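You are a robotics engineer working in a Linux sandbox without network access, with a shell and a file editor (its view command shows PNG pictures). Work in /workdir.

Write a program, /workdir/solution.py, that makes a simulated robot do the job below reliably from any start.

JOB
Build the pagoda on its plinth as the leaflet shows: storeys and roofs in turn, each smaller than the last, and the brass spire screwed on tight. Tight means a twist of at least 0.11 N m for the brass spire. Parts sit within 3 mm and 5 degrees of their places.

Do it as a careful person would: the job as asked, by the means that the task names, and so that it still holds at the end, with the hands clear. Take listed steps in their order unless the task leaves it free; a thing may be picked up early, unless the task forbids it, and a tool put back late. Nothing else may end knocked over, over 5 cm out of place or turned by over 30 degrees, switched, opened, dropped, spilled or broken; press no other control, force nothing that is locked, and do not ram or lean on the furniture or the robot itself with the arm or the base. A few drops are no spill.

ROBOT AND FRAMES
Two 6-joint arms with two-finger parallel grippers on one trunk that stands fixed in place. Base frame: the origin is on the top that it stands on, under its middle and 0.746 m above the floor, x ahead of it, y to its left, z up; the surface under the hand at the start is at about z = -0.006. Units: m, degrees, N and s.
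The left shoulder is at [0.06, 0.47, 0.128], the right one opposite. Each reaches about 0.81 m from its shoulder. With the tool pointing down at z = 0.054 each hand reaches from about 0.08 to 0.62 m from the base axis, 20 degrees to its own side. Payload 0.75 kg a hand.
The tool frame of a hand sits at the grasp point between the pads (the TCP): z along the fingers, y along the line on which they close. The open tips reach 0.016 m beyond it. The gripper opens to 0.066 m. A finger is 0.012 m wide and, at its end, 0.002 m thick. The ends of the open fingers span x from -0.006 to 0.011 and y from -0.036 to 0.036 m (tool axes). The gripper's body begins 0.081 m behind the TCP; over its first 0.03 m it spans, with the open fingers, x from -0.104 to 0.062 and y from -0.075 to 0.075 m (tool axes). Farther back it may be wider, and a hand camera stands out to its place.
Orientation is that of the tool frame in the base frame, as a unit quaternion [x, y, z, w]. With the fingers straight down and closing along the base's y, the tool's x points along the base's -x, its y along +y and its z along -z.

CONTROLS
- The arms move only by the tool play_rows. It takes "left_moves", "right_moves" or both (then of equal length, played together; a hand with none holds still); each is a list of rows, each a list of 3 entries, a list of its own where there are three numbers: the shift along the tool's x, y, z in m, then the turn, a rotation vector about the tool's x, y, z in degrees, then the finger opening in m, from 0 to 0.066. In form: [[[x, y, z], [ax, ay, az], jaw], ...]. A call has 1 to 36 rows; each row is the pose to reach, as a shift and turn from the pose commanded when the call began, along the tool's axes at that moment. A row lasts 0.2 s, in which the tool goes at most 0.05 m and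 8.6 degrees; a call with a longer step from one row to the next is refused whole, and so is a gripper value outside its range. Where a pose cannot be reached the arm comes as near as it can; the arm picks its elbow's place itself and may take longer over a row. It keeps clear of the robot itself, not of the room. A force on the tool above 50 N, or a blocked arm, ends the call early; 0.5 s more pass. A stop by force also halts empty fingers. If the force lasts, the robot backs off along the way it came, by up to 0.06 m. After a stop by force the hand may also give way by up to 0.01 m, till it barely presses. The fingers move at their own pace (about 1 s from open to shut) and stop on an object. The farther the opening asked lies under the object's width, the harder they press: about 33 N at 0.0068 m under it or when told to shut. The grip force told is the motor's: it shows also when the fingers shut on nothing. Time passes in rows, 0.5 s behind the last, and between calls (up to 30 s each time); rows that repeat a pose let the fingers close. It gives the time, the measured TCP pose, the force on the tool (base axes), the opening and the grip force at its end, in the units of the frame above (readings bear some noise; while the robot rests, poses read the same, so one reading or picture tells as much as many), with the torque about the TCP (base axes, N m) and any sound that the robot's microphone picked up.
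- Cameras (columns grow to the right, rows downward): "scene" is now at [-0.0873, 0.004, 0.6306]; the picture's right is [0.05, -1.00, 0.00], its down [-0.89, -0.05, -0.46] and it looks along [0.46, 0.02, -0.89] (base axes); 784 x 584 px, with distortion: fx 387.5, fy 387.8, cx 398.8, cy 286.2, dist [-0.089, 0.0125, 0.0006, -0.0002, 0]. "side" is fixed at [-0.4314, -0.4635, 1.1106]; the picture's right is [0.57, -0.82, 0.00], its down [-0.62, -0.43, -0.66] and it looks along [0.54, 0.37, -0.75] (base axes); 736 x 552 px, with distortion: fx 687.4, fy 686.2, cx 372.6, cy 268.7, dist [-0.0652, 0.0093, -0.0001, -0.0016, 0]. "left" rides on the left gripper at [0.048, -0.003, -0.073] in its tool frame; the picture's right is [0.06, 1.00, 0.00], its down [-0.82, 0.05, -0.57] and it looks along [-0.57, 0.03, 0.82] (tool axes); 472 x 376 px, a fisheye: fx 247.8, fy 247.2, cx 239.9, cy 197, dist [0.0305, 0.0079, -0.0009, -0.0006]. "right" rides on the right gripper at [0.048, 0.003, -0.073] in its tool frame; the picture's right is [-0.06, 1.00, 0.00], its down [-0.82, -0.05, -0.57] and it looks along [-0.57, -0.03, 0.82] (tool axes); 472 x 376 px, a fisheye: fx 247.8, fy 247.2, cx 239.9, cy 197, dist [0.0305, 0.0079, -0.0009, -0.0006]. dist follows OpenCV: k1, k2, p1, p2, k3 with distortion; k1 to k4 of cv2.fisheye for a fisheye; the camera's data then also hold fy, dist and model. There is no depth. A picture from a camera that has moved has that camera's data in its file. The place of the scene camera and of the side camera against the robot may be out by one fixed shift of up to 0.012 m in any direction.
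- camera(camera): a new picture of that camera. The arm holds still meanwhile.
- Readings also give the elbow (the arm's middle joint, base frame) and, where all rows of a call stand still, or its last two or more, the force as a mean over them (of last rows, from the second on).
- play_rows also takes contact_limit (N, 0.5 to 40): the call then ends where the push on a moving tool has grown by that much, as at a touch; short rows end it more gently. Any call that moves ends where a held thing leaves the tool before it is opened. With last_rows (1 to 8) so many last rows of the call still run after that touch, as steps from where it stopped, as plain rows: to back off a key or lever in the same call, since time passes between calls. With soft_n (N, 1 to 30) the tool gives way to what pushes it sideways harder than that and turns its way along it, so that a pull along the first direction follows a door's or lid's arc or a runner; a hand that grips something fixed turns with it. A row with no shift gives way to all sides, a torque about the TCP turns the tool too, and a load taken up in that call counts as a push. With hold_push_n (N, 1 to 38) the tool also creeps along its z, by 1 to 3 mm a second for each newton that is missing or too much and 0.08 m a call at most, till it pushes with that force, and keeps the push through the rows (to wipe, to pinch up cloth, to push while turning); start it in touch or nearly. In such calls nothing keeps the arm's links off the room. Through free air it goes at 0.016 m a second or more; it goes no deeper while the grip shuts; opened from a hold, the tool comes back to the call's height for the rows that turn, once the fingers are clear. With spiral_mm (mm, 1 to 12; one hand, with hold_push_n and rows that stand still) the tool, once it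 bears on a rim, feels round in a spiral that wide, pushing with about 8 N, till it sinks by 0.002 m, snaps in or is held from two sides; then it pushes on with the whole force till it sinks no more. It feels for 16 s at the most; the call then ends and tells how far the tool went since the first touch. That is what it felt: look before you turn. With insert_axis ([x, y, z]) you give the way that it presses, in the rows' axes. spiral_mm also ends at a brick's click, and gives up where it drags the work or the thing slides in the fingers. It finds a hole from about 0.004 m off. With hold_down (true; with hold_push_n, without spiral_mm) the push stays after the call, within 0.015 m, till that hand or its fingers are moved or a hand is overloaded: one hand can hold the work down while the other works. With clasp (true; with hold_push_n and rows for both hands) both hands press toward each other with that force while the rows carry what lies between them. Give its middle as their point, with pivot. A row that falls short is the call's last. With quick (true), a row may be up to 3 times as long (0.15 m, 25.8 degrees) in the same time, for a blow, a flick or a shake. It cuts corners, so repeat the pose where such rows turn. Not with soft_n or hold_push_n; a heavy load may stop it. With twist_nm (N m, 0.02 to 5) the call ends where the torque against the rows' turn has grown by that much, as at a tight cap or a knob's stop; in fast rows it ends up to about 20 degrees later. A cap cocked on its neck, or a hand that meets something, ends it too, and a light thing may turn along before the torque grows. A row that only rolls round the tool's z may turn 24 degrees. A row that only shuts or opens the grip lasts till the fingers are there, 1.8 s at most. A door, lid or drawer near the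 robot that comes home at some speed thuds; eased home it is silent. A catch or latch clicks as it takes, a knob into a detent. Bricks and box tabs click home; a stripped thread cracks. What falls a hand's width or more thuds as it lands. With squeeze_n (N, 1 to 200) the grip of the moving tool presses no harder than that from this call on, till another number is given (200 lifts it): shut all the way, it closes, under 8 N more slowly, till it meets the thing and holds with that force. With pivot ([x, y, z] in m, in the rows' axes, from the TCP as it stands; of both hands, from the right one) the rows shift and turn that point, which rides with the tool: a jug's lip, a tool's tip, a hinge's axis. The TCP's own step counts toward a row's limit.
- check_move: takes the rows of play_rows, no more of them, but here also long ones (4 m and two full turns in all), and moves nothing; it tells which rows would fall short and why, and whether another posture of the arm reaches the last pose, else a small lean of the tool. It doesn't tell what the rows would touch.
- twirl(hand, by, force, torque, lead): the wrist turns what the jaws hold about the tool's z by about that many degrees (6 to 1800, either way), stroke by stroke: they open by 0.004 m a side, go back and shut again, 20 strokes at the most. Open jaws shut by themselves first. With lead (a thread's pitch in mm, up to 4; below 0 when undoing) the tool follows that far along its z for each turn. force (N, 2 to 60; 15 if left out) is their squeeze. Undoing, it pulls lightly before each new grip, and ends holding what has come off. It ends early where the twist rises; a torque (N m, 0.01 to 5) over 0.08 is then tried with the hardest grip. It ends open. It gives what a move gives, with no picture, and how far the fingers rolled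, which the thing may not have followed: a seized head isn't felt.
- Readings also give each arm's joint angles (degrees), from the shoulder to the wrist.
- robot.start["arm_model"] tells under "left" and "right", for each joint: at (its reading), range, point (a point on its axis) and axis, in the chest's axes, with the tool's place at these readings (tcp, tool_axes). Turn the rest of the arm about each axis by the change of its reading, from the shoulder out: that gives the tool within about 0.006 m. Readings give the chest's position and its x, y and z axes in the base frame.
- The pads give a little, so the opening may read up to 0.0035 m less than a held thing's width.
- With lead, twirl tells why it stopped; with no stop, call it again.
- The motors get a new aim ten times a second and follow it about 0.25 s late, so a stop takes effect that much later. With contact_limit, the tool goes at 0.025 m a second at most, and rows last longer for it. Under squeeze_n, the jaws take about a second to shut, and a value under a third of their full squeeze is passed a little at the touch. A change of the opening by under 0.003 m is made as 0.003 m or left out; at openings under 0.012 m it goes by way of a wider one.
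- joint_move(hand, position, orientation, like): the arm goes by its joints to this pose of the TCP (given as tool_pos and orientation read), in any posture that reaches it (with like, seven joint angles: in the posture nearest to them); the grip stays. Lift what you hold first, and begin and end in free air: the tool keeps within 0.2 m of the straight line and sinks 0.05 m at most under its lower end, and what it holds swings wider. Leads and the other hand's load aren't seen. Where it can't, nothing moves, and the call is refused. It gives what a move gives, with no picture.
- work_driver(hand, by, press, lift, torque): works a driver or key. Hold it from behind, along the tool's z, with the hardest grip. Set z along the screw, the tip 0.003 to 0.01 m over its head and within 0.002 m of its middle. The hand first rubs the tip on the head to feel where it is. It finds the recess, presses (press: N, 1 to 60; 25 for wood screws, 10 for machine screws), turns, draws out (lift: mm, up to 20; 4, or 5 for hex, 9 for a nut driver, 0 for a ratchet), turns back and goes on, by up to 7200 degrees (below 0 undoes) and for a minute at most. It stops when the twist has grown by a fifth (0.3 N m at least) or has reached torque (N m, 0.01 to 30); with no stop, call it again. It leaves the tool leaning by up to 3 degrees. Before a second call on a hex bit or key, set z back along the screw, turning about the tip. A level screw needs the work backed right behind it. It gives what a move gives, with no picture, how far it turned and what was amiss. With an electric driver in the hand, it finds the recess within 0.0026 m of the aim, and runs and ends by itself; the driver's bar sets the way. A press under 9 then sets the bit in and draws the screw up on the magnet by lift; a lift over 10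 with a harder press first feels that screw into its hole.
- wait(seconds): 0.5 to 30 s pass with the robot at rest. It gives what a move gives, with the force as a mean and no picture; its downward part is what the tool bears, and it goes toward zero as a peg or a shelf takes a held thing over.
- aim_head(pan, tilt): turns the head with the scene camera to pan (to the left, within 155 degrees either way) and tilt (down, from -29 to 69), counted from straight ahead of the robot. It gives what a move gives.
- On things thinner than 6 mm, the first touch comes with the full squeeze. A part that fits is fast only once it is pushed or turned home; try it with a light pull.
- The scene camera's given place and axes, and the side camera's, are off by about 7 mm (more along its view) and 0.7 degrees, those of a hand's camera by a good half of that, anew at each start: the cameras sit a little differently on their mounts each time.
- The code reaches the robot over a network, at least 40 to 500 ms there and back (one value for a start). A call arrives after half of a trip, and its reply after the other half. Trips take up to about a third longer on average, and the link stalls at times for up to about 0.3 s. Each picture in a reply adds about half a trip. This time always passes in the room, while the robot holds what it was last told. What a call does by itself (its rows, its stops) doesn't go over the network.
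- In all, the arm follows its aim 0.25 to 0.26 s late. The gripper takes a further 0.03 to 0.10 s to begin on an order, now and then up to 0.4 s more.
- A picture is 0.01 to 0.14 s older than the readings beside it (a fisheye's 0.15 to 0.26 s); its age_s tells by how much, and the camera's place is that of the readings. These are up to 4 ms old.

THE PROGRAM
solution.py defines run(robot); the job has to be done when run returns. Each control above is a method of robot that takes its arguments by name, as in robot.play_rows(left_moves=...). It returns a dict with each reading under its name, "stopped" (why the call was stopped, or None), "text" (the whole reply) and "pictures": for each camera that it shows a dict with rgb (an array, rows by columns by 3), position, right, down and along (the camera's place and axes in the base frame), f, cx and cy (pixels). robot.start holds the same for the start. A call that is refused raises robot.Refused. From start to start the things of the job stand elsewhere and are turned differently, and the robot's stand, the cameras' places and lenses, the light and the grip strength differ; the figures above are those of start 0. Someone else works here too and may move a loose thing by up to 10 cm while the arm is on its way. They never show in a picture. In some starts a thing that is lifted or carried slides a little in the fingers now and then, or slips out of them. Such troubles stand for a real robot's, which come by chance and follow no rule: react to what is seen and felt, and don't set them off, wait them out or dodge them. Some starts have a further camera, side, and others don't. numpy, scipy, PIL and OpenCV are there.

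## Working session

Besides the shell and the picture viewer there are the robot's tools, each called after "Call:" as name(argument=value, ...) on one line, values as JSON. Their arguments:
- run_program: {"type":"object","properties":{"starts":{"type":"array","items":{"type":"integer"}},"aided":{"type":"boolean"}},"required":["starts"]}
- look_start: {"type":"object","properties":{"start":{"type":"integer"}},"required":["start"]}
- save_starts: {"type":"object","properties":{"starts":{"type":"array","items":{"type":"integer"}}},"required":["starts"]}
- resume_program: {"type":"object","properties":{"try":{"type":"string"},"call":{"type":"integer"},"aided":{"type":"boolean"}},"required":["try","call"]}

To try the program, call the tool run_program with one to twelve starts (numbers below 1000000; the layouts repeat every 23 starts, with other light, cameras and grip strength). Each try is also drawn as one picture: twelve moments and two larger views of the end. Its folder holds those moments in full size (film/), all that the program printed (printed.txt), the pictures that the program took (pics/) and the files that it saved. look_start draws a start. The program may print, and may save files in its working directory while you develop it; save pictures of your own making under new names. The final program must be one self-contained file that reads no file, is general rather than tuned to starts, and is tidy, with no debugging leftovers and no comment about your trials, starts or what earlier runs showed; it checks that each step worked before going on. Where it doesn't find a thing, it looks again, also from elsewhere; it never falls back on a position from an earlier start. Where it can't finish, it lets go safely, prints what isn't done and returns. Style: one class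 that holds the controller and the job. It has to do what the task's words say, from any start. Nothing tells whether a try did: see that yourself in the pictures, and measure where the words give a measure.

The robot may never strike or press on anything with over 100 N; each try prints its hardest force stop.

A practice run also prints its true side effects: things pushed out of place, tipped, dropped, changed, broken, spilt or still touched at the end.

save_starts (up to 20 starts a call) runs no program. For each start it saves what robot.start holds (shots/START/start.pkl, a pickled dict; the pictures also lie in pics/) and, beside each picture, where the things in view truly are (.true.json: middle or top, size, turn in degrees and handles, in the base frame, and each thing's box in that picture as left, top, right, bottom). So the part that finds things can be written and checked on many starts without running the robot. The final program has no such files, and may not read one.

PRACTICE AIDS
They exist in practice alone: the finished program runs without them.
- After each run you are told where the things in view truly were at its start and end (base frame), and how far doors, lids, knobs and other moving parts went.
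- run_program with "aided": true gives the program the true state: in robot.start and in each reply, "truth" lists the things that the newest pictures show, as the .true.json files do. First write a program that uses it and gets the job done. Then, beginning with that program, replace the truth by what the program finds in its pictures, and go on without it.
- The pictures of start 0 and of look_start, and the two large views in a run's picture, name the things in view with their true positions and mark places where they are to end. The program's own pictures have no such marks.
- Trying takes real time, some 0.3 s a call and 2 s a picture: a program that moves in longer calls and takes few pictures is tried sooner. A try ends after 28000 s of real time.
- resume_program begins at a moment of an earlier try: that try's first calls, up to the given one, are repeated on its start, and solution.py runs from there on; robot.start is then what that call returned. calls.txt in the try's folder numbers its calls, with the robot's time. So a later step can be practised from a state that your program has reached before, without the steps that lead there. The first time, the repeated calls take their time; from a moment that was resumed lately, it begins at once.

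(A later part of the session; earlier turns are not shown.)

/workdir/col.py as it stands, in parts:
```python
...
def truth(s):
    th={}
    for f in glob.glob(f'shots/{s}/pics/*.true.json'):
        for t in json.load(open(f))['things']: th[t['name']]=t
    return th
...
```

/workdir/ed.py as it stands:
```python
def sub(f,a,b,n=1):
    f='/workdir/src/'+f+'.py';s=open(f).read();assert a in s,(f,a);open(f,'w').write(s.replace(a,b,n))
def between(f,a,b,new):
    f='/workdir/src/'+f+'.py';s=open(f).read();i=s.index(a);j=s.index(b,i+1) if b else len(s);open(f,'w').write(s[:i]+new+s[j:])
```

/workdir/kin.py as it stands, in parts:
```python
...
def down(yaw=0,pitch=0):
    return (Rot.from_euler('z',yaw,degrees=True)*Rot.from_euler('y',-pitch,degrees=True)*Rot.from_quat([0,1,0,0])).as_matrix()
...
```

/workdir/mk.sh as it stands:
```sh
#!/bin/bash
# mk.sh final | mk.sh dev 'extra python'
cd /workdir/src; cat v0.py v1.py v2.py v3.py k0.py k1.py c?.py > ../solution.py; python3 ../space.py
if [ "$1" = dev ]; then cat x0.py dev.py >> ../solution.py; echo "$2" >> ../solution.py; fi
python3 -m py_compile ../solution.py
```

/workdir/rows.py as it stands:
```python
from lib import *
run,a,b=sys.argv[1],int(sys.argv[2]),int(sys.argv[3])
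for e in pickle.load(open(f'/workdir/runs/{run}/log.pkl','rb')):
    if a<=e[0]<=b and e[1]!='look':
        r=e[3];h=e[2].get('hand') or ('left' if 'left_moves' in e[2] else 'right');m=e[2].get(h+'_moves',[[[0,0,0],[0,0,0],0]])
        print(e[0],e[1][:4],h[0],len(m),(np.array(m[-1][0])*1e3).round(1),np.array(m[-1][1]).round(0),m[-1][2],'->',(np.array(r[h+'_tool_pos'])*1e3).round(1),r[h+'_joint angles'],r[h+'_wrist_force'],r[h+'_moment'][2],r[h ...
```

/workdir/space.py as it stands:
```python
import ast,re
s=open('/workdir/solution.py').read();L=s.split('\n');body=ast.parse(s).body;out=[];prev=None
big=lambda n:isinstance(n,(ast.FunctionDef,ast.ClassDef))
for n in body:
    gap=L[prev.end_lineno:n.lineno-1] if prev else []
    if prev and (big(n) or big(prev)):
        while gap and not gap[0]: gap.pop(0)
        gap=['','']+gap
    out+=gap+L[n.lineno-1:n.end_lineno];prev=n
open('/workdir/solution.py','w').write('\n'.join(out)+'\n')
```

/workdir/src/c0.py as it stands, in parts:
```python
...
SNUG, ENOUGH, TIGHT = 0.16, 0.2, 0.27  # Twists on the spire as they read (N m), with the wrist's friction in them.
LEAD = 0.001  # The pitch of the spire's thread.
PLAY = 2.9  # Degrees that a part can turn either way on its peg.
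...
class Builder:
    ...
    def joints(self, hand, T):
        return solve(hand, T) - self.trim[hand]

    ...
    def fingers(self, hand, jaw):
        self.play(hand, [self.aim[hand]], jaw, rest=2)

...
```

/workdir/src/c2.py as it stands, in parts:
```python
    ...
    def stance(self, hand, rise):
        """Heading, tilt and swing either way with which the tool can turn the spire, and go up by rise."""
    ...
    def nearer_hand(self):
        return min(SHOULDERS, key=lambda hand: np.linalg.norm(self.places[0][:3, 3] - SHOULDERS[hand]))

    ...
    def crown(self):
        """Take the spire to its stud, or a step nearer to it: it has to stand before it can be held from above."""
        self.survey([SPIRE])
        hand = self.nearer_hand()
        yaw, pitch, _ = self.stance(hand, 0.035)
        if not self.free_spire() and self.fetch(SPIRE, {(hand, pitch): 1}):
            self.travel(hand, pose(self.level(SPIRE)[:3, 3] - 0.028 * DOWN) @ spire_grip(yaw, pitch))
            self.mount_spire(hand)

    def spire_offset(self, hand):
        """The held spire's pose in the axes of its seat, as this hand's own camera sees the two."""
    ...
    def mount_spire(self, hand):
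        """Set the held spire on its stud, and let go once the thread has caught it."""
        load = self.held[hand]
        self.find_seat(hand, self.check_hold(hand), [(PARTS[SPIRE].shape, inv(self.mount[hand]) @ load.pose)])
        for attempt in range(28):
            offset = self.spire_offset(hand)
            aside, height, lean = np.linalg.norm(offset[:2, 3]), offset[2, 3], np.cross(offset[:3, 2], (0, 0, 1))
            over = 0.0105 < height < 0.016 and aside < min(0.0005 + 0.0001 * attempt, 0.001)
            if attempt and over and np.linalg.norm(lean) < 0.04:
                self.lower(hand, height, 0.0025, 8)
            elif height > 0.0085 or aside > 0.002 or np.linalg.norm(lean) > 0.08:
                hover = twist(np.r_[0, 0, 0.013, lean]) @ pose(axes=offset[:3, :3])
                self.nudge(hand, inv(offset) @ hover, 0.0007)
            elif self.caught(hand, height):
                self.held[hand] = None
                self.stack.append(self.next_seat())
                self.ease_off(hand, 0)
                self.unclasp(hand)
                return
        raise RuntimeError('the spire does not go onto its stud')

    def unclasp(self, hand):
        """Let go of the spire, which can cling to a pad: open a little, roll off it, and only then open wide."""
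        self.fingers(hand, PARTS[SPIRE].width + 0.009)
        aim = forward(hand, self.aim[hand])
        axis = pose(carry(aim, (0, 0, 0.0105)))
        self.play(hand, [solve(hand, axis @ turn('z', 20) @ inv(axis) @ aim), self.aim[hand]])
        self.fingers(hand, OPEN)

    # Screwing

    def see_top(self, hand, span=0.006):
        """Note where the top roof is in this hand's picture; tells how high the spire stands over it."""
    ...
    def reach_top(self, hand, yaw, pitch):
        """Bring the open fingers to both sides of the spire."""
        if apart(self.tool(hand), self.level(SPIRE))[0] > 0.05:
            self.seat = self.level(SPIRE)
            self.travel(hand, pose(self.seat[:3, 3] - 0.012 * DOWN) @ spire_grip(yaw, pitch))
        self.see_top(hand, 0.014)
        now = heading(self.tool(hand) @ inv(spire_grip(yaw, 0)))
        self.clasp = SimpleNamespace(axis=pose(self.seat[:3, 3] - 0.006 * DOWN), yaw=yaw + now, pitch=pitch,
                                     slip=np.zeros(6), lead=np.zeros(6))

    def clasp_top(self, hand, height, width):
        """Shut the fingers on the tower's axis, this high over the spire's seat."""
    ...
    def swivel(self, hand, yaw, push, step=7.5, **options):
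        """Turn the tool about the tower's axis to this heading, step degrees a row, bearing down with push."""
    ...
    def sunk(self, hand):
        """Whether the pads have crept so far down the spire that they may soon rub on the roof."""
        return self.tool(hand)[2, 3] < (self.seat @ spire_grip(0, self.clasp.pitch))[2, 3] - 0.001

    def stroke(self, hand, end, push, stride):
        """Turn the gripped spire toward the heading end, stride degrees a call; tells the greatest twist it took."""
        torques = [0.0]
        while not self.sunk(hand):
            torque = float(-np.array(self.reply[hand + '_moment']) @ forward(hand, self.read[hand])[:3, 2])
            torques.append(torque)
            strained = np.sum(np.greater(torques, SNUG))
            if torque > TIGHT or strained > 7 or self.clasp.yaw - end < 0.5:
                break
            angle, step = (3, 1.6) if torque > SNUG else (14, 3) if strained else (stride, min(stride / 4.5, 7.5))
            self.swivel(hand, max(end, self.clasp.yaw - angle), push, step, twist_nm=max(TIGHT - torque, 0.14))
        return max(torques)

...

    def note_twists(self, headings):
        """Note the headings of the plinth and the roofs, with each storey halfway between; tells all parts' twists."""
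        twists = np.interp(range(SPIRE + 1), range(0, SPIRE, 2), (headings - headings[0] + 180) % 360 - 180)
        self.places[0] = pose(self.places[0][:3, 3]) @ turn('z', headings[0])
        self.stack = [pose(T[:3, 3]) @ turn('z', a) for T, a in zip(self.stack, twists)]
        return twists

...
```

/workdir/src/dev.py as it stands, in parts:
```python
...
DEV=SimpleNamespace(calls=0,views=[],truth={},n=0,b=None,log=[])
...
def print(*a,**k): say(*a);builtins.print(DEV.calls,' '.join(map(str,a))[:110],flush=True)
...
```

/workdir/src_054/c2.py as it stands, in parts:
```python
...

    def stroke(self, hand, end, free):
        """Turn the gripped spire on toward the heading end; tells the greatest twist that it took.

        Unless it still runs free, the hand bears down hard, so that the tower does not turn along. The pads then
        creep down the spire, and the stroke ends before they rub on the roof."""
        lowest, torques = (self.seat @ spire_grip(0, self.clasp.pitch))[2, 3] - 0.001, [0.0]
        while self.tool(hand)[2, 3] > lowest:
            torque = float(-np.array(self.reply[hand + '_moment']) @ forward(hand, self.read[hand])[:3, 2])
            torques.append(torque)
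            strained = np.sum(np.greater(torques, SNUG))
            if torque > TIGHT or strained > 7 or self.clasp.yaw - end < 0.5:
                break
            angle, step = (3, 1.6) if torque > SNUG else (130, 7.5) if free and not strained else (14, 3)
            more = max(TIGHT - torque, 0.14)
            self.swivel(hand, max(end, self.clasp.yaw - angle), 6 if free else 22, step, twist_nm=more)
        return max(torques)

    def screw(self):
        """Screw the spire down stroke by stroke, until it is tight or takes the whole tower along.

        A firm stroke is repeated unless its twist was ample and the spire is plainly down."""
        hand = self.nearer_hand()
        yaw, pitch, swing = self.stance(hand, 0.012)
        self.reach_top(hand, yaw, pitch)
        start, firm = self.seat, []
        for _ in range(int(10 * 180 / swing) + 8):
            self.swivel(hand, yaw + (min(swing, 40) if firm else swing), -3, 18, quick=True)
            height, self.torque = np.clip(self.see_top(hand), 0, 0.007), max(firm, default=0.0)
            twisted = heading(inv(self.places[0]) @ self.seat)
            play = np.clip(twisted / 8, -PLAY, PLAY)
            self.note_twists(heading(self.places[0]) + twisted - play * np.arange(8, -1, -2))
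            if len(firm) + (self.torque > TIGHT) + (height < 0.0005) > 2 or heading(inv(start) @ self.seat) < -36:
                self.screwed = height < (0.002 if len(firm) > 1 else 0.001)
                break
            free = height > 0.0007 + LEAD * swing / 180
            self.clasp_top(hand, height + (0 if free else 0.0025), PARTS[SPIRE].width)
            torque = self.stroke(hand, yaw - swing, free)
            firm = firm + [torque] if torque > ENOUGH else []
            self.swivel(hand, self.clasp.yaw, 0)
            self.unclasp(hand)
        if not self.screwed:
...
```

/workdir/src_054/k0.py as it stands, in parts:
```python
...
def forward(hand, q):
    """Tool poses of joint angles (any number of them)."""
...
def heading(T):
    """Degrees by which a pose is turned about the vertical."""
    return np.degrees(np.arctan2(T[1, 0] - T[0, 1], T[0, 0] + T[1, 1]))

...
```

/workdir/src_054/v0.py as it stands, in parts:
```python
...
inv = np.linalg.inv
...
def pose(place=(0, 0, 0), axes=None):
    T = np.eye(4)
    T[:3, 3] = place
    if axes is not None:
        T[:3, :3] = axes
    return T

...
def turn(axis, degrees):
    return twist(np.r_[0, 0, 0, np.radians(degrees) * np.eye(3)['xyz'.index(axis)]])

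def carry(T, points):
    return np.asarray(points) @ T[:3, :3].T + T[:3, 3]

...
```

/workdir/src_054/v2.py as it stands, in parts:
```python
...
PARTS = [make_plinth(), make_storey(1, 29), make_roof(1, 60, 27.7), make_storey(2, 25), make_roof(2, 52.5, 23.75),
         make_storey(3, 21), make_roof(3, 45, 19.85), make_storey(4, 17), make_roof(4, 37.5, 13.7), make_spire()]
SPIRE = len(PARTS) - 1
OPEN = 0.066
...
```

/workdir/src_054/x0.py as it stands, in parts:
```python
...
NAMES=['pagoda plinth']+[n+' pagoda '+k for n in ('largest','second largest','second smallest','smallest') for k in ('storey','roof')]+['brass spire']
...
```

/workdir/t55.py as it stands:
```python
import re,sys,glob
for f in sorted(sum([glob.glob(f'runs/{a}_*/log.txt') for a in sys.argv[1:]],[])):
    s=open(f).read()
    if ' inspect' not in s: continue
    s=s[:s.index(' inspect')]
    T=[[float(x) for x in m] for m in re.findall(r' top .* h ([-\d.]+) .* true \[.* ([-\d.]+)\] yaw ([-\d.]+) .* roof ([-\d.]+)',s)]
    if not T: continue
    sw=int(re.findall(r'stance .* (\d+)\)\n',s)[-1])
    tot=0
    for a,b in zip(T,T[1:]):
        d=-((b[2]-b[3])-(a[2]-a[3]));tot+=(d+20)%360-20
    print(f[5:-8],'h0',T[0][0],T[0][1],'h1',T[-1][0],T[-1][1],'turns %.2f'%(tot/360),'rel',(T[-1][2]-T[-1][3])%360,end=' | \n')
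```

Call:
resume_program(try="055_start282", call=498, aided=true)

```text
start 282: the program ran to its end; ended at 842 s after 7 calls; force stops 0; side effects: gr spire is still touched; picture: runs/056_start282/film.png
truly, at the start (base frame, m): pagoda plinth middle [0.337, 0.159, 0.014], turned -169.0 degrees; largest pagoda storey middle [0.272, -0.194, 0.014], turned -86.0 degrees; largest pagoda roof middle [0.308, 0.488, 0.013], turned -11.0 degrees; second largest pagoda storey middle [0.379, 0.317, 0.014], turned -159.0 degrees; second largest pagoda roof middle [0.341, -0.026, 0.013], turned 149.0 degrees; second smallest pagoda storey middle [0.434, -0.145, 0.014], turned -150.0 degrees; second smallest pagoda roof middle [0.137, 0.205, 0.013], turned 160.0 degrees; smallest pagoda storey middle [0.465, 0.406, 0.014], turned -164.0 degrees; smallest pagoda roof middle [0.169, -0.296, 0.012], turned 3.0 degrees; brass spire middle [0.379, -0.291, 0.002], turned -139.0 degrees; pagoda leaflet middle [0.623, 0.076, 0.126], turned -82.0 degrees
truly, at the end (base frame, m): pagoda plinth middle [0.337, 0.159, 0.014], turned -169.0 degrees; largest pagoda storey middle [0.337, 0.159, 0.045], turned 9.0 degrees; largest pagoda roof middle [0.337, 0.159, 0.074], turned -83.0 degrees; second largest pagoda storey middle [0.337, 0.159, 0.103], turned -175.0 degrees; second largest pagoda roof middle [0.337, 0.159, 0.132], turned -177.0 degrees; second smallest pagoda storey middle [0.336, 0.158, 0.161], turned -177.0 degrees; second smallest pagoda roof middle [0.336, 0.158, 0.19], turned 94.0 degrees; smallest pagoda storey middle [0.334, 0.151, 0.224], turned 95.0 degrees; smallest pagoda roof middle [0.331, 0.143, 0.253], turned -85.0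 degrees; brass spire middle [0.327, 0.135, 0.291], turned -166.0 degrees; pagoda leaflet middle [0.623, 0.076, 0.126], turned -82.0 degrees
498 [([0.336, 0.16, 0.19], 86.0, 1), ([0.336, 0.16, 0.248], -99.0, 0), ([0.336, 0.16, 0.287], -179.0, 0)]
(499, 0.0315, None) [([0.336, 0.159, 0.19], 87.0, 1), ([0.334, 0.157, 0.248], -97.0, 3), ([0.333, 0.155, 0.287], -177.0, 3)]
(500, 0.0315, None) [([0.336, 0.158, 0.19], 94.0, 0), ([0.334, 0.156, 0.25], -86.0, 2), ([0.332, 0.156, 0.289], -166.0, 2)]
(501, 0.0656, None) [([0.336, 0.158, 0.19], 94.0, 0), ([0.331, 0.143, 0.253], -85.0, 14), ([0.327, 0.135, 0.291], -166.0, 14)]
```

```bash
cd /workdir && cat > src/e6.py <<'EOF'
def MAIN(b):
    R=b.robot
    def st():
        R.camera(camera='left');s,r=DEV.truth[NAMES[9]],DEV.truth[NAMES[8]]
        return round(1e3*np.hypot(s['centre'][0]-.3365,s['centre'][1]-.159)),s['tilt'],int(s['yaw']-r['yaw'])%360,int(r['yaw'])
    def jaw(j,**k): return R.play_rows(left_moves=[[[0,0,0],[0,0,0],j]]*3,**k)['left_finger_gap']
    def roll(a,j,z=0):
        n=int(abs(a)/7.5)+2;R.play_rows(left_moves=[[[0,0,z*t],[0,0,a*t],j] for t in [*np.linspace(0,1,n)[1:],1]])
    out=[st()];jaw(.032);out.append(st())
    for i in range(6): roll(10,.032);out.append(st())
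    builtins.print('fwd',*out);out=[]
    for i in range(8): roll(-20,.032);out.append(st())
    builtins.print('back',*out)
    out=[]
    for i in range(40):
        g=jaw(0);jaw(.032);s=st();out.append('%.1f:%d/%d'%(g*1e3,s[0],s[1]))
        if s[0]>=4:
            o=[s]
            for j in range(8):
                roll(-20,.032);o.append(st())
                if o[-1][0]<3: break
            roll(20*(j+1),.032);builtins.print(i,*o)
        roll(-1.5,.032)
    builtins.print(*out)
EOF
./mk.sh dev "$(cat src/e6.py)"
```

```text
(no output)
```

Call:
resume_program(try="055_start282", call=498, aided=true)

```text
start 282: the program ran to its end; ended at 1014 s after 191 calls; force stops 0; side effects: none; picture: runs/057_start282/film.png
truly, at the start (base frame, m): pagoda plinth middle [0.337, 0.159, 0.014], turned -169.0 degrees; largest pagoda storey middle [0.272, -0.194, 0.014], turned -86.0 degrees; largest pagoda roof middle [0.308, 0.488, 0.013], turned -11.0 degrees; second largest pagoda storey middle [0.379, 0.317, 0.014], turned -159.0 degrees; second largest pagoda roof middle [0.341, -0.026, 0.013], turned 149.0 degrees; second smallest pagoda storey middle [0.434, -0.145, 0.014], turned -150.0 degrees; second smallest pagoda roof middle [0.137, 0.205, 0.013], turned 160.0 degrees; smallest pagoda storey middle [0.465, 0.406, 0.014], turned -164.0 degrees; smallest pagoda roof middle [0.169, -0.296, 0.012], turned 3.0 degrees; brass spire middle [0.379, -0.291, 0.002], turned -139.0 degrees; pagoda leaflet middle [0.623, 0.076, 0.126], turned -82.0 degrees
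truly, at the end (base frame, m): pagoda plinth middle [0.337, 0.159, 0.014], turned -169.0 degrees; largest pagoda storey middle [0.337, 0.158, 0.045], turned 9.0 degrees; largest pagoda roof middle [0.337, 0.158, 0.074], turned -82.0 degrees; second largest pagoda storey middle [0.337, 0.158, 0.103], turned -174.0 degrees; second largest pagoda roof middle [0.337, 0.158, 0.132], turned -176.0 degrees; second smallest pagoda storey middle [0.336, 0.157, 0.161], turned -176.0 degrees; second smallest pagoda roof middle [0.336, 0.157, 0.19], turned 93.0 degrees; smallest pagoda storey middle [0.336, 0.157, 0.219], turned 94.0 degrees; smallest pagoda roof middle [0.335, 0.156, 0.247], turned -86.0 degrees; brass spire middle [0.335, 0.156, 0.286], turned -165.0 degrees; pagoda leaflet middle [0.623, 0.076, 0.126], turned -82.0 degrees
fwd (1, 0, 280, -99) (5, 3, 280, -97) (6, 4, 280, -97) (1, 0, 281, -97) (1, 0, 281, -97) (1, 0, 281, -97) (1, 0, 281, -97) (1, 0, 281, -97)
back (1, 0, 281, -97) (1, 0, 281, -97) (1, 0, 281, -97) (1, 0, 281, -97) (1, 0, 281, -97) (1, 0, 281, -97) (2, 1, 280, -95) (2, 0, 281, -95)
20.9:2/0 20.9:1/0 20.9:1/0 20.9:1/0 21.1:1/0 21.1:1/0 21.1:1/0 21.3:1/0 21.3:1/0 21.6:1/0 21.3:1/0 21.8:2/0 21.8:2/0 21.8:2/0 21.8:2/0 21.8:2/0 21.8:2/1 21.8:2/0 21.8:1/1 21.6:2/0 22.0:2/0 21.3:3/0 21.8:3/0 21.6:3/0 21.6:3/0 21.3:3/0 21.3:3/0 21.3:3/0 21.3:3/0 21.1:3/0 21.1:3/0 21.1:3/0 20.9:3/0 20.9:3/0 20.9:3/0 20.9:3/0 20.7:3/0 20.9:3/0 20.9:3/0 20.9:3/0
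```

```bash
cd /workdir && for r in 0.012 0.035; do grep -h "stance.*$r" runs/0{41,42,52,55}_*/log.txt | sed 's/.*), \([0-9]*, [0-9]*\))$/\1/' | sort | uniq -c | sort -rn | tr '\n' ';'; echo; done; python3 t55.py 055; grep -n "stance\|unclasp" mock.py src/*.py | cut -c1-140
```

```text
     37 0, 150;      4 20, 70;      2 5, 80;      2 30, 70;      2 25, 60;      2 25, 50;      2 10, 80;      1 15, 80;
     62 0, 150;     20 5, 90;     14 5, 100;      9 10, 80;      8 20, 70;      6 25, 60;      5 30, 70;      4 5, 130;      4 30, 50;      4 25, 50;      2 5, 110;      2 15, 80;
055_start264 h0 6.1 5.0 h1 0.2 -1.0 turns 6.00 rel 122.0 | 
055_start267 h0 6.0 6.0 h1 -0.1 0.0 turns 6.00 rel 36.0 | 
055_start276 h0 6.5 5.0 h1 -1.1 -1.0 turns 6.00 rel 21.0 | 
055_start277 h0 5.4 5.0 h1 -0.2 -1.0 turns 6.00 rel 104.0 | 
055_start278 h0 6.1 6.0 h1 -0.7 0.0 turns 6.00 rel 332.0 | 
055_start279 h0 5.9 6.0 h1 -0.7 0.0 turns 6.00 rel 98.0 | 
055_start280 h0 4.8 5.0 h1 -0.3 -0.0 turns 6.00 rel 300.0 | 
055_start281 h0 5.9 5.0 h1 -0.2 -1.0 turns 6.00 rel 310.0 | 
055_start283 h0 6.4 5.0 h1 -0.1 -1.0 turns 6.00 rel 191.0 | 
src/c0.py:212:        """The least distance of arm and load from anything at each tool pose; with low, fingers may near the table."""
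src/c0.py:227:        """The least distance of the arm behind its fingers from the tower, which a touch on an eave would topple."""
src/c1.py:173:        wide = cv2.distanceTransform(bare, cv2.DIST_L2, 5) * CELL > radius
src/c1.py:206:            for lean, distance in product((14, 22, 30), (0.21, 0.24, 0.28, 0.32)):
src/c1.py:207:                T = downward(target - distance * sight, yaw, 90 - slope - lean)
src/c1.py:209:                taste.append(-0.02 * abs(slope - 32) - 5 * distance - 0.01 * lean + 3 * min(dark, 0.1))
src/c1.py:316:        distance, angle = apart(self.see_seat(view, [(PARTS[k].shape, seen)]), seen)
src/c1.py:317:        if distance > 0.006 or angle > 6:
src/c2.py:3:    def stance(self, hand, rise):
src/c2.py:38:        yaw, pitch, _ = self.stance(hand, 0.035)
src/c2.py:78:                self.unclasp(hand)
src/c2.py:82:    def unclasp(self, hand):
src/c2.py:170:        yaw, pitch, swing = self.stance(hand, 0.012)
src/c2.py:192:            self.unclasp(hand)
src/dev.py:34:            for x in (f.values() if isinstance(f,dict) else [f]):
src/dev.py:74:wrap('stance',lambda s,r,*a:say('stance',a,r))
src/e4.py:6:    yaw,pitch,swing=b.stance(h,.012);b.reach_top(h,yaw,pitch);res={}
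src/e5.py:2:    h=b.nearer_hand();yaw,pitch,swing=b.stance(h,.012);b.reach_top(h,yaw,pitch)
src/e5.py:12:        f=b.reply[h+'_finger_force'];b.swivel(h,b.clasp.yaw,0);b.unclasp(h);b.see_top(h)
src/k0.py:60:    """Distance (m) and angle (degrees) between two poses."""
src/k1.py:33:    """Distance of each ball from each box (last axis)."""
```

```bash
cd /workdir && cat > /tmp/e.py <<'EOF'
import sys;sys.path.insert(0,'/workdir')
from ed import *
sub('c2','yaw, pitch, _ = self.stance(hand, 0.035)','yaw, pitch, swing = self.stance(hand, 0.035)')
sub('c2','''            self.mount_spire(hand)
''','''            self.mount_spire(hand)
            self.unclasp(hand, -min(swing, 45))
''')
sub('c2','''                self.unclasp(hand)
                return
''','''                return
''')
sub('c2','"""Set the held spire on its stud, and let go once the thread has caught it."""','"""Set the held spire on its stud, so that the thread catches it."""')
between('c2','    def unclasp(','    # Screwing','''    def unclasp(self, hand, roll):
        """Let go of the spire, which can cling to a pad: open a little, roll off it, and only then open wide.

        The roll has to go well beyond the play that the pegs have left that way."""
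        self.fingers(hand, PARTS[SPIRE].width + 0.011)
        aim = forward(hand, self.aim[hand] + self.trim[hand])
        axis = pose(carry(aim, (0, 0, 0.0105)))
        tools = np.array([axis @ turn('z', a) @ inv(axis) @ aim for a in np.linspace(0, roll, 12)])
        self.play(hand, self.joints(hand, tools), rest=0)
        self.fingers(hand, OPEN)

''')
between('c2','    def stroke(','    def note_twists(','''    def stroke(self, hand, end, free):
        """Turn the gripped spire on toward the heading end; tells the greatest twist that it took.

        Unless it still runs free, the hand bears down hard, so that the tower does not turn along."""
        clasp, torques = self.clasp, [0.0]
        while not self.sunk(hand):
            torque = float(-np.array(self.reply[hand + '_moment']) @ forward(hand, self.read[hand])[:3, 2])
            torques.append(torque)
            strained = np.sum(np.greater(torques, SNUG))
            if torque > TIGHT or strained > 7 or clasp.yaw - end < 0.5:
                break
            angle, step = (3, 1.6) if torque > SNUG else (130, 7.5) if free and not strained else (14, 3)
            more = max(TIGHT - torque, 0.14)
            self.swivel(hand, max(end, clasp.yaw - angle), 6 if free else clasp.push, step, twist_nm=more)
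        return max(torques)

    def screw(self):
        """Screw the spire down stroke by stroke, until it is tight or takes the whole tower along.

        A firm stroke is repeated unless its twist was ample and the spire is plainly down."""
        hand = self.nearer_hand()
        yaw, pitch, swing = self.stance(hand, 0.012)
        self.reach_top(hand, yaw, pitch)
        clasp, start, firm = self.clasp, self.seat, []
        for _ in range(int(10 * 180 / swing) + 8):
            self.swivel(hand, yaw + (min(swing, 40) if firm else swing), -3, 18, quick=True)
            height, self.torque = np.clip(self.see_top(hand), 0, 0.007), max(firm, default=0.0)
            twisted = heading(inv(self.places[0]) @ self.seat)
            play = np.clip(twisted / 8, -PLAY, PLAY)
            self.note_twists(heading(self.places[0]) + twisted - play * np.arange(8, -1, -2))
            if len(firm) + (self.torque > TIGHT) + (height < 0.0005) > 2 or heading(inv(start) @ self.seat) < -36:
                self.screwed = height < (0.002 if len(firm) > 1 else 0.001)
                break
            free = height > 0.0007 + LEAD * swing / 180
            self.clasp_top(hand, height + (0 if free else 0.0035), PARTS[SPIRE].width)
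            torque = self.stroke(hand, yaw - swing, free)
            if torque > ENOUGH:
                firm.append(torque)
            elif not self.sunk(hand):
                firm = []
            if self.sunk(hand):
                clasp.push = max(0.75 * clasp.push, 6)
            self.swivel(hand, clasp.yaw, 0)
            roll = -30 if clasp.yaw - 30 > yaw - swing else min(75, yaw + swing - clasp.yaw)
            self.unclasp(hand, roll)
            clasp.yaw += roll
        if not self.screwed:
            raise RuntimeError('the spire does not screw down')

''')
sub('c2','slip=np.zeros(6), lead=np.zeros(6))','slip=np.zeros(6), lead=np.zeros(6), push=16)')
EOF
python3 /tmp/e.py; ./mk.sh dev 'VERBOSE=False'; awk 'length>120' src/c?.py; for s in 264 267 276 278 279; do echo $s; awk '/ inspect/{exit} /  top |swivel/' runs/055_start$s/log.txt | tail -14 | sed 's/true.*roof/roof/' | cut -c1-100; done; grep -H "stance.*0.012" runs/0{41,42,52,55}_*/log.txt | grep -v ", 0, 150" | sed 's/runs.//;s/.log.*), / /' | sort -u | awk '{split($1,a,"start"); printf "%d:%s%s ", a[2]%23,$2,$3}'
```

```text
264
437  top 0.65 0.74 h 4.9 [167.1 129.2 257.8] 22.9 roof 112.0 0 plinth -60.0 t 696.9
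449  top 0.62 0.70 h 4.1 [166.4 129.6 257.9] 21.1 roof 110.0 0 plinth -60.0 t 725.4
460  top 0.62 0.71 h 3.3 [166.5 129.6 257.7] 19.7 roof 109.0 0 plinth -60.0 t 752.7
472  top 0.58 0.72 h 2.6 [167.2 129.4 257.8] 17.7 roof 107.0 0 plinth -60.0 t 781.0
484  top 0.63 0.71 h 1.7 [167.3 129.6 257.8] 18.6 roof 108.0 0 plinth -60.0 t 812.1
496  top 0.63 0.74 h 0.5 [167.4 129.3 258. ] 15.2 roof 104.0 0 plinth -60.0 t 843.0
527  top 0.65 0.73 h -0.1 [168.5 130.  257.6] 17.5 roof 107.0 0 plinth -60.0 t 903.3
534   swivel 7.8 16 [-0.   0.7  0.2] M 0.14 [-1.0, 1.6, 10.0] 0.0221
535   swivel -6.2 16 [ 0.1  0.4 -0.2] M 0.19 [-0.5, 0.3, 11.0] 0.0221
536   swivel -9.2 16 [-0.1 -0.  -0.5] M 0.14 [-0.9, 0.1, 9.5] 0.0221
538   swivel -37.2 16 [-0.6 -0.5 -3.5] M 0.26 [-0.1, -0.1, 6.8] 0.0207
539   swivel -40.2 16 [-0.6 -0.5 -3.5] M 0.33 [-1.6, 0.8, 7.0] 0.0207
540   swivel -40.2 0 [-0.  -1.  -3.3] M 0.25 [-0.2, -1.6, -1.0] 0.0207
545  top 0.67 0.73 h 0.2 [168.1 130.  257.3] 11.0 roof 101.0 0 plinth -60.0 t 935.5
267
529  top 0.64 0.71 h 2.5 [281.2 -59.1 262.4] -15.4 roof 164.0 0 plinth 94.0 t 998.7
541  top 0.67 0.67 h 1.8 [281.5 -58.9 262.3] -15.6 roof 164.0 0 plinth 94.0 t 1030.7
553  top 0.67 0.66 h 0.7 [281.3 -59.2 262.5] -19.2 roof 161.0 0 plinth 94.0 t 1062.3
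584  top 0.67 0.67 h 0.4 [281.4 -59.4 262.4] -15.5 roof 164.0 0 plinth 94.0 t 1128.8
593   swivel 127.8 16 [ 0.4 -0.4 -0.3] M 0.17 [-0.2, -2.7, 8.8] 0.0211
595   swivel 110.8 16 [-0.4  0.2 -0.8] M 0.22 [-0.6, -1.7, 8.9] 0.0211
596   swivel 107.8 16 [-0.8  0.6 -1. ] M 0.23 [1.0, -0.4, 9.3] 0.0211
597   swivel 104.8 16 [-0.8  0.3 -1.2] M 0.27 [-1.7, -3.9, 7.1] 0.0211
598   swivel 101.8 16 [-0.9  0.6 -1.3] M 0.24 [0.7, -0.4, 10.0] 0.0211
599   swivel 98.8 16 [-1.1  0.1 -1.4] M 0.27 [-2.7, -4.3, 5.2] 0.0213
600   swivel 95.8 16 [-1.2  0.3 -1.5] M 0.27 [-0.9, -2.1, 7.6] 0.0213
601   swivel 92.8 16 [-1.3  1.2 -1.9] M 0.28 [1.2, 3.7, 13.7] 0.0213
602   swivel 92.8 0 [-1.2  0.1 -1.1] M 0.15 [-2.8, -3.5, -0.7] 0.0213
607  top 0.65 0.68 h -0.1 [279.5 -57.7 262.3] -38.9 roof 141.0 0 plinth 75.0 t 1172.8
276
405  top 0.54 0.64 h 5.1 [165.1 -20.1 258.1] 77.8 roof 167.0 0 plinth 167.0 t 760.6
419  top 0.47 0.69 h 4.7 [164.9 -21.9 257.4] 65.5 roof 155.0 0 plinth 167.0 t 797.1
431  top 0.46 0.66 h 4.1 [164.8 -21.8 257.2] 63.4 roof 153.0 0 plinth 167.0 t 828.3
443  top 0.47 0.66 h 3.3 [165.3 -21.8 257.6] 62.0 roof 151.0 0 plinth 167.0 t 859.9
455  top 0.50 0.63 h 1.8 [164.7 -21.7 257.9] 67.3 roof 156.0 0 plinth 167.0 t 891.6
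467  top 0.46 0.67 h 1.6 [165.8 -21.7 257.6] 61.1 roof 150.0 0 plinth 167.0 t 924.9
478  top 0.60 0.65 h 1.0 [166.1 -21.4 257.6] 58.3 roof 148.0 0 plinth 167.0 t 954.5
508  top 0.43 0.65 h -0.5 [166.  -20.5 257.7] 64.1 roof 153.0 0 plinth 167.0 t 1020.4
520   swivel 115.1 12.0 [-0.9  0.  -0.6] M 0.19 [-1.5, -6.4, 3.2] 0.0221
521   swivel 112.1 12.0 [-1.1  0.1 -0.9] M 0.16 [-2.2, -6.0, 1.8] 0.0221
522   swivel 98.1 12.0 [-0.4  0.2 -2. ] M 0.14 [-1.6, -5.7, 2.5] 0.0211
524   swivel 73.6 12.0 [-0.4  0.4 -1.3] M 0.27 [-2.2, -5.7, -2.8] 0.0211
525   swivel 73.6 0 [ 0.1  1.6 -0.6] M 0.21 [0.1, 1.0, -0.4] 0.0211
530  top 0.57 0.68 h -1.1 [165.2 -21.8 257.9] 52.7 roof 142.0 0 plinth 153.0 t 1066.3
278
384  top 0.52 0.77 h 6.1 [210.2 -59.8 261.6] -2.4 roof -93.0 0 plinth -93.0 t 720.1
386  top 0.51 0.73 h 5.4 [210.7 -58.1 262.2] -2.3 roof -93.0 0 plinth -93.0 t 724.1
400  top 0.64 0.74 h 4.7 [208.6 -59.4 261.8] -8.3 roof -99.0 0 plinth -93.0 t 761.1
412  top 0.56 0.76 h 4.1 [208.8 -60.  261.5] -16.8 roof -107.0 0 plinth -93.0 t 793.5
425  top 0.52 0.74 h 2.6 [208.6 -60.6 262.2] -17.9 roof -109.0 0 plinth -93.0 t 827.1
436  top 0.53 0.71 h 1.8 [208.5 -60.6 262.2] -20.1 roof -111.0 0 plinth -93.0 t 857.9
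449  top 0.56 0.73 h 1.3 [208.4 -60.  262.1] -16.6 roof -107.0 0 plinth -93.0 t 891.6
481  top 0.54 0.70 h 0.2 [208.6 -60.3 262.2] -21.2 roof -111.0 0 plinth -93.0 t 961.4
511  top 0.56 0.70 h -0.1 [208.5 -59.7 261.9] -23.2 roof -114.0 0 plinth -93.0 t 1027.8
523   swivel 104.1 16 [-0.6  0.8 -0.2] M 0.16 [0.6, 2.0, 4.1] 0.0223
524   swivel 90.1 16 [-0.4  0.5 -0.3] M 0.29 [-0.6, -0.7, 1.9] 0.0223
530  top 0.51 0.71 h -0.7 [209.2 -59.9 261.6] -48.6 roof -139.0 0 plinth -120.0 t 1068.3
279
437  top 0.56 0.73 h 5.4 [ 149.2 -110.2  258.2] -3.7 roof 86.0 0 plinth -5.0 t 810.8
449  top 0.52 0.77 h 4.9 [ 149.7 -111.6  258.2] -12.3 roof 77.0 0 plinth -5.0 t 842.8
461  top 0.55 0.75 h 4.1 [ 149.2 -113.3  258.5] -8.2 roof 81.0 0 plinth -5.0 t 873.8
472  top 0.57 0.75 h 3.3 [ 149.9 -113.2  258.3] -10.7 roof 79.0 0 plinth -5.0 t 902.5
485  top 0.52 0.70 h 2.0 [ 150.5 -113.   258.6] -12.7 roof 77.0 0 plinth -5.0 t 935.8
498  top 0.51 0.73 h 1.6 [ 151.  -112.9  258.3] -12.8 roof 76.0 0 plinth -5.0 t 971.0
510  top 0.50 0.68 h 0.9 [ 150.7 -113.   258. ] -16.4 roof 73.0 0 plinth -5.0 t 1003.8
542  top 0.53 0.70 h -0.3 [ 150.7 -113.   258.3] -16.0 roof 73.0 0 plinth -5.0 t 1073.3
552   swivel 128.0 16 [-1.4 -0.2 -0.6] M 0.21 [-2.1, -1.7, 12.6] 0.0211
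553   swivel 125.0 16 [-1.4  0.  -0.5] M 0.25 [-1.9, -1.9, 10.7] 0.0211
554   swivel 122.0 16 [-1.1  0.3 -0.6] M 0.25 [-1.5, 0.2, 13.1] 0.0211
555   swivel 119.0 16 [-0.8  0.3 -0.6] M 0.36 [-0.1, 0.0, 13.1] 0.0211
556   swivel 119.0 0 [-0.1  0.1 -0.3] M 0.21 [-0.2, 1.2, 0.0] 0.0211
561  top 0.51 0.69 h -0.7 [ 151.4 -113.7  258.3] -34.4 roof 55.0 0 plinth -12.0 t 1112.1
10:5,80) 14:20,70) 15:25,60) 17:20,70) 18:5,80) 20:10,80) 21:25,50) 22:30,70) 14:20,70) 15:25,60) 17:20,70) 18:10,80) 20:15,80) 21:25,50) 22:30,70) 
```

```bash
cd /workdir && grep stance runs/055_start278/log.txt; python3 rows.py 055_start278 508 526 | cut -c1-175; python3 rows.py 055_start276 500 526 | cut -c1-175
```

```text
327 stance ('right', 0.035) (np.float64(70.26875874828403), 0, 150)
353 stance ('right', 0.035) (np.float64(70.25483073624706), 0, 150)
383 stance ('right', 0.012) (np.float64(70.25483073624706), 0, 150)
508 play r 8 [-0.  0.  0.] [ 0.  0. -0.] 0.032 -> [214.9 -63.7 287.3] [68.6, 18.2, 0.0, 53.9, 1.3, 108.1, 149.5] [1.5, 3.5, 2.2] 0.06 0.0316 
509 play r 3 [-0.  0.  0.] [ 0.  0. -0.] 0.066 -> [214.7 -64.2 287.5] [68.6, 18.2, 0.0, 53.8, 1.3, 108.3, 149.5] [-0.4, -1.4, -1.6] 0.01 0.0657 
510 play r 19 [-0.1 -0.3 -3.2] [ 0.  1. 60.] 0.066 -> [215.8 -64.2 289.5] [68.6, 18.2, 0.0, 53.4, 1.0, 108.4, -149.8] [0.2, 1.5, 0.8] -0.02 0.0657 
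512 play r 6 [-2.5 -5.1  4. ] [-0. -0.  0.] 0.066 -> [212.6 -60.6 283.2] [69.1, 19.0, 0.0, 53.4, 1.1, 108.4, -149.6] [2.1, 5.2, 2.8] 0.09 0.0657 
513 play r 6 [-2.9 -0.5 -2.2] [ 0.  0. -0.] 0.066 -> [210.1 -62.2 286.2] [69.4, 18.1, 0.0, 54.1, 0.9, 108.1, -149.5] [2.2, 6.4, 2.6] 0.02 0.0657 
514 play r 3 [-0.  0.  0.] [-0.  0.  0.] 0.0 -> [209.1 -62.8 285.9] [69.4, 17.9, 0.0, 54.6, 1.1, 107.9, -149.5] [0.7, 1.7, 1.2] 0.0 0.0223 
515 play r 7 [ 1.8 -0.5 17.1] [-2. -2. 14.] 0.0 -> [208.7 -63.3 285.6] [69.5, 17.5, 0.0, 55.3, 0.9, 107.4, -135.3] [1.8, 4.8, 14.6] 0.03 0.0223 
516 play r 7 [ 1.  -0.5 -0. ] [ 0.  0. 14.] 0.0 -> [208.7 -62.9 285.5] [69.5, 17.7, 0.0, 54.9, 1.0, 107.6, -121.5] [1.2, 0.9, 14.2] 0.07 0.0223 
517 play r 7 [ 0.8 -0.5 -0. ] [ 0.  0. 14.] 0.0 -> [209.  -62.3 285.6] [69.5, 18.1, 0.0, 54.4, 1.0, 108.0, -107.5] [0.1, 0.0, 11.4] 0.04 0.0223 
518 play r 7 [ 0.5 -0.3 -0. ] [ 0. -0. 14.] 0.0 -> [209.1 -62.3 285.5] [69.5, 18.1, 0.0, 54.3, 0.9, 108.1, -93.6] [0.3, 0.9, 13.3] 0.08 0.0223 
519 play r 7 [ 0.4 -0.4 -0. ] [ 0. -0. 14.] 0.0 -> [209.1 -62.3 285.4] [69.5, 18.2, 0.0, 54.3, 0.9, 108.2, -79.9] [-1.1, -2.4, 9.1] 0.06 0.0223 
520 play r 7 [ 0.2 -0.5 -0. ] [ 0. -0. 14.] 0.0 -> [209.2 -61.9 285.4] [69.5, 18.4, 0.0, 53.9, 1.0, 108.5, -65.8] [-2.5, -4.5, 8.9] 0.08 0.0223 
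521 play r 7 [ 0.2 -0.4 -0. ] [ 0. -0. 14.] 0.0 -> [209.  -61.8 285.4] [69.5, 18.4, 0.0, 53.9, 1.0, 108.5, -52.2] [-1.6, -4.0, 9.3] 0.11 0.0223 
522 play r 7 [ 0.2 -0.5 -0. ] [ 0. -0. 14.] 0.0 -> [209.1 -61.9 285.3] [69.5, 18.5, 0.0, 53.8, 1.1, 108.5, -46.0] [0.8, 1.9, 4.6] 0.07 0.0223 stopped in row 4 (right hand):
523 play r 7 [ 0.7 -3.   2.8] [-0.  0. 14.] 0.0 -> [209.4 -60.9 285.5] [69.5, 18.4, 0.0, 53.8, 1.0, 108.2, -33.3] [0.6, 2.0, 4.1] 0.16 0.0223 stopped in row 7 (right hand):
524 play r 7 [ 0.9 -2.6  3. ] [-0.  0. 14.] 0.0 -> [209.7 -61.2 285.4] [69.3, 18.5, 0.0, 53.8, 1.2, 108.3, -20.3] [-0.6, -0.7, 1.9] 0.29 0.0223 
525 play r 3 [  2.6   1.1 -17.1] [ 1. -2. -0.] 0.0 -> [210.6 -61.3 288.7] [69.3, 18.5, 0.0, 53.1, 1.0, 108.6, -19.9] [0.8, -0.2, -4.5] 0.13 0.0223 
526 play r 3 [ 0.  0. -0.] [-0.  0.  0.] 0.032 -> [210.6 -61.3 291.2] [69.3, 18.3, 0.0, 53.0, 1.1, 108.5, -19.5] [1.0, 0.0, -0.2] 0.05 0.0322 
500 play r 7 [-0.2 -0.2  0. ] [ 0.  0. 14.] 0.0 -> [171.5 -30.  276.5] [76.1, 24.9, 0.0, 45.4, -0.7, 112.3, 128.2] [-0.1, 2.8, 10.4] 0.05 0.0204 
501 play r 7 [-0.2 -0.1  0. ] [ 0.  0. 14.] 0.0 -> [171.5 -30.6 276.5] [76.1, 24.8, 0.0, 45.6, -0.7, 112.3, 142.3] [0.4, 2.4, 9.0] 0.04 0.0204 
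502 play r 4 [ 0.1  0.1 -0. ] [0. 0. 6.] 0.0 -> [171.7 -30.8 276.4] [76.1, 24.6, 0.0, 46.0, -0.8, 111.9, 148.2] [0.0, 3.9, 12.2] 0.1 0.0204 
503 play r 3 [ -3.4  -1.8 -17.5] [-1.  2.  0.] 0.0 -> [171.5 -32.4 280.3] [76.0, 24.6, 0.0, 45.1, -0.7, 112.8, 148.2] [-0.3, -3.5, -0.1] 0.08 0.0204 
504 play r 3 [ 0. -0. -0.] [-0.  0. -0.] 0.032 -> [171.5 -32.4 280.3] [76.0, 24.6, 0.0, 45.1, -0.7, 112.8, 148.2] [-1.2, -1.5, -1.6] 0.0 0.0316 
505 play r 8 [ 0. -0. -0.] [-0.  0. -0.] 0.032 -> [172.2 -31.2 280.6] [76.0, 24.6, 0.0, 45.1, -0.9, 112.5, 148.4] [1.1, 2.5, 2.0] 0.04 0.0316 
506 play r 3 [ 0. -0. -0.] [-0.  0. -0.] 0.066 -> [172.4 -30.7 279.5] [76.0, 24.6, 0.0, 45.2, -0.9, 112.2, 148.6] [0.8, 1.0, 0.3] 0.03 0.0656 
507 play r 19 [ 0.3 -0.  -3.3] [-0.  0. 60.] 0.066 -> [172.2 -32.1 284.5] [76.0, 24.6, 0.0, 44.2, -1.0, 113.1, -151.4] [-1.0, -3.0, -2.6] -0.08 0.0656 
509 play r 6 [-1.8 -2.6  4.1] [-0. -0.  0.] 0.066 -> [173.1 -29.6 278.3] [76.0, 25.1, 0.0, 44.9, -1.0, 112.4, -151.5] [2.6, 7.1, 3.5] 0.04 0.0656 
510 play r 6 [-0.5 -1.2 -2.5] [ 0.  0. -0.] 0.066 -> [172.3 -28.8 281.3] [76.0, 25.3, 0.0, 43.8, -0.8, 112.9, -151.3] [1.9, 7.4, 3.6] 0.01 0.0656 
511 play r 6 [-0.8 -0.1  0.2] [-0. -0. -0.] 0.066 -> [171.6 -30.  281.3] [76.2, 24.9, 0.0, 44.4, -1.0, 112.7, -151.1] [2.3, 7.0, 3.7] 0.02 0.0656 
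512 play r 3 [0. 0. 0.] [-0.  0.  0.] 0.0 -> [171.2 -30.4 280.9] [76.2, 24.6, 0.0, 45.1, -1.0, 112.3, -151.1] [1.4, 5.4, 2.6] -0.01 0.0221 
513 play r 7 [ 2.1 -1.5 13.3] [-1. -2. 14.] 0.0 -> [170.7 -31.3 280.6] [76.2, 24.6, 0.0, 45.1, -1.0, 112.5, -137.4] [-0.7, -4.5, 1.2] 0.04 0.0221 
514 play r 7 [ 0.8 -0.6 -0. ] [ 0. -0. 14.] 0.0 -> [170.2 -30.5 280.7] [76.2, 24.6, 0.0, 45.0, -0.9, 112.4, -123.4] [-1.2, -3.9, 5.9] 0.06 0.0221 
515 play r 7 [ 0.7 -0.3 -0. ] [ 0. -0. 14.] 0.0 -> [170.7 -30.1 280.5] [76.2, 25.0, 0.0, 44.4, -0.9, 112.8, -109.3] [-0.3, -0.8, 7.4] 0.05 0.0221 
516 play r 7 [ 0.4 -0.3 -0. ] [-0. -0. 14.] 0.0 -> [170.6 -29.9 280.4] [76.2, 25.0, 0.0, 44.5, -0.9, 112.8, -95.2] [-0.3, -3.5, 3.8] -0.01 0.0221 
517 play r 7 [ 0.3 -0.3 -0. ] [-0. -0. 14.] 0.0 -> [170.6 -29.9 280.4] [76.2, 25.0, 0.0, 44.4, -0.9, 112.8, -81.5] [-0.6, -5.2, 2.6] 0.03 0.0221 
518 play r 7 [ 0.3 -0.3 -0. ] [-0. -0. 14.] 0.0 -> [170.8 -29.8 280.3] [76.2, 25.0, 0.0, 44.4, -0.9, 112.8, -67.6] [-0.6, -4.1, 2.6] 0.03 0.0221 
519 play r 7 [ 0.1 -0.3 -0. ] [-0. -0. 14.] 0.0 -> [170.6 -29.2 280.5] [76.2, 25.3, 0.0, 44.1, -0.8, 113.0, -53.7] [1.0, 0.2, 6.3] 0.08 0.0221 
520 play r 7 [ 0.3 -0.2  0. ] [-0. -0. 14.] 0.0 -> [170.5 -29.4 280.4] [76.2, 25.3, 0.0, 44.0, -0.8, 113.1, -39.8] [-1.5, -6.4, 3.2] 0.19 0.0221 
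521 play r 4 [ 0.2 -0.4  0. ] [-0. -0.  3.] 0.0 -> [170.3 -29.3 280.2] [76.2, 25.4, 0.0, 43.9, -0.8, 113.2, -36.9] [-2.2, -6.0, 1.8] 0.16 0.0221 
522 play r 7 [ 0.3 -0.5  0. ] [-0. -0. 14.] 0.0 -> [171.  -29.2 279.1] [76.2, 25.6, 0.0, 43.8, -0.9, 113.4, -22.9] [-1.6, -5.7, 2.5] 0.14 0.0211 
523 play r 7 [ 0.2 -0.2  0. ] [-0.  0. 14.] 0.0 -> [170.9 -29.2 278.8] [76.2, 25.6, 0.0, 43.8, -0.8, 113.4, -11.8] [0.1, -0.7, 3.9] 0.13 0.0211 stopped in row 6 (right hand):
524 play r 7 [-0.2 -2.  -3.9] [-0. -1. 14.] 0.0 -> [171.  -28.9 279.8] [76.2, 26.0, 0.0, 42.9, -0.9, 114.0, 1.4] [-2.2, -5.7, -2.8] 0.27 0.0211 
525 play r 3 [  3.2  -0.6 -13.2] [-0. -2.  0.] 0.0 -> [171.5 -27.8 280.4] [76.2, 26.0, 0.0, 42.9, -0.8, 113.7, 1.6] [0.1, 1.0, -0.4] 0.21 0.0211 
526 play r 3 [-0. -0.  0.] [-0. -0. -0.] 0.032 -> [171.2 -29.7 287.6] [76.2, 25.2, 0.0, 42.7, -0.9, 113.7, 1.7] [0.3, -0.4, -2.5] 0.03 0.032 
```

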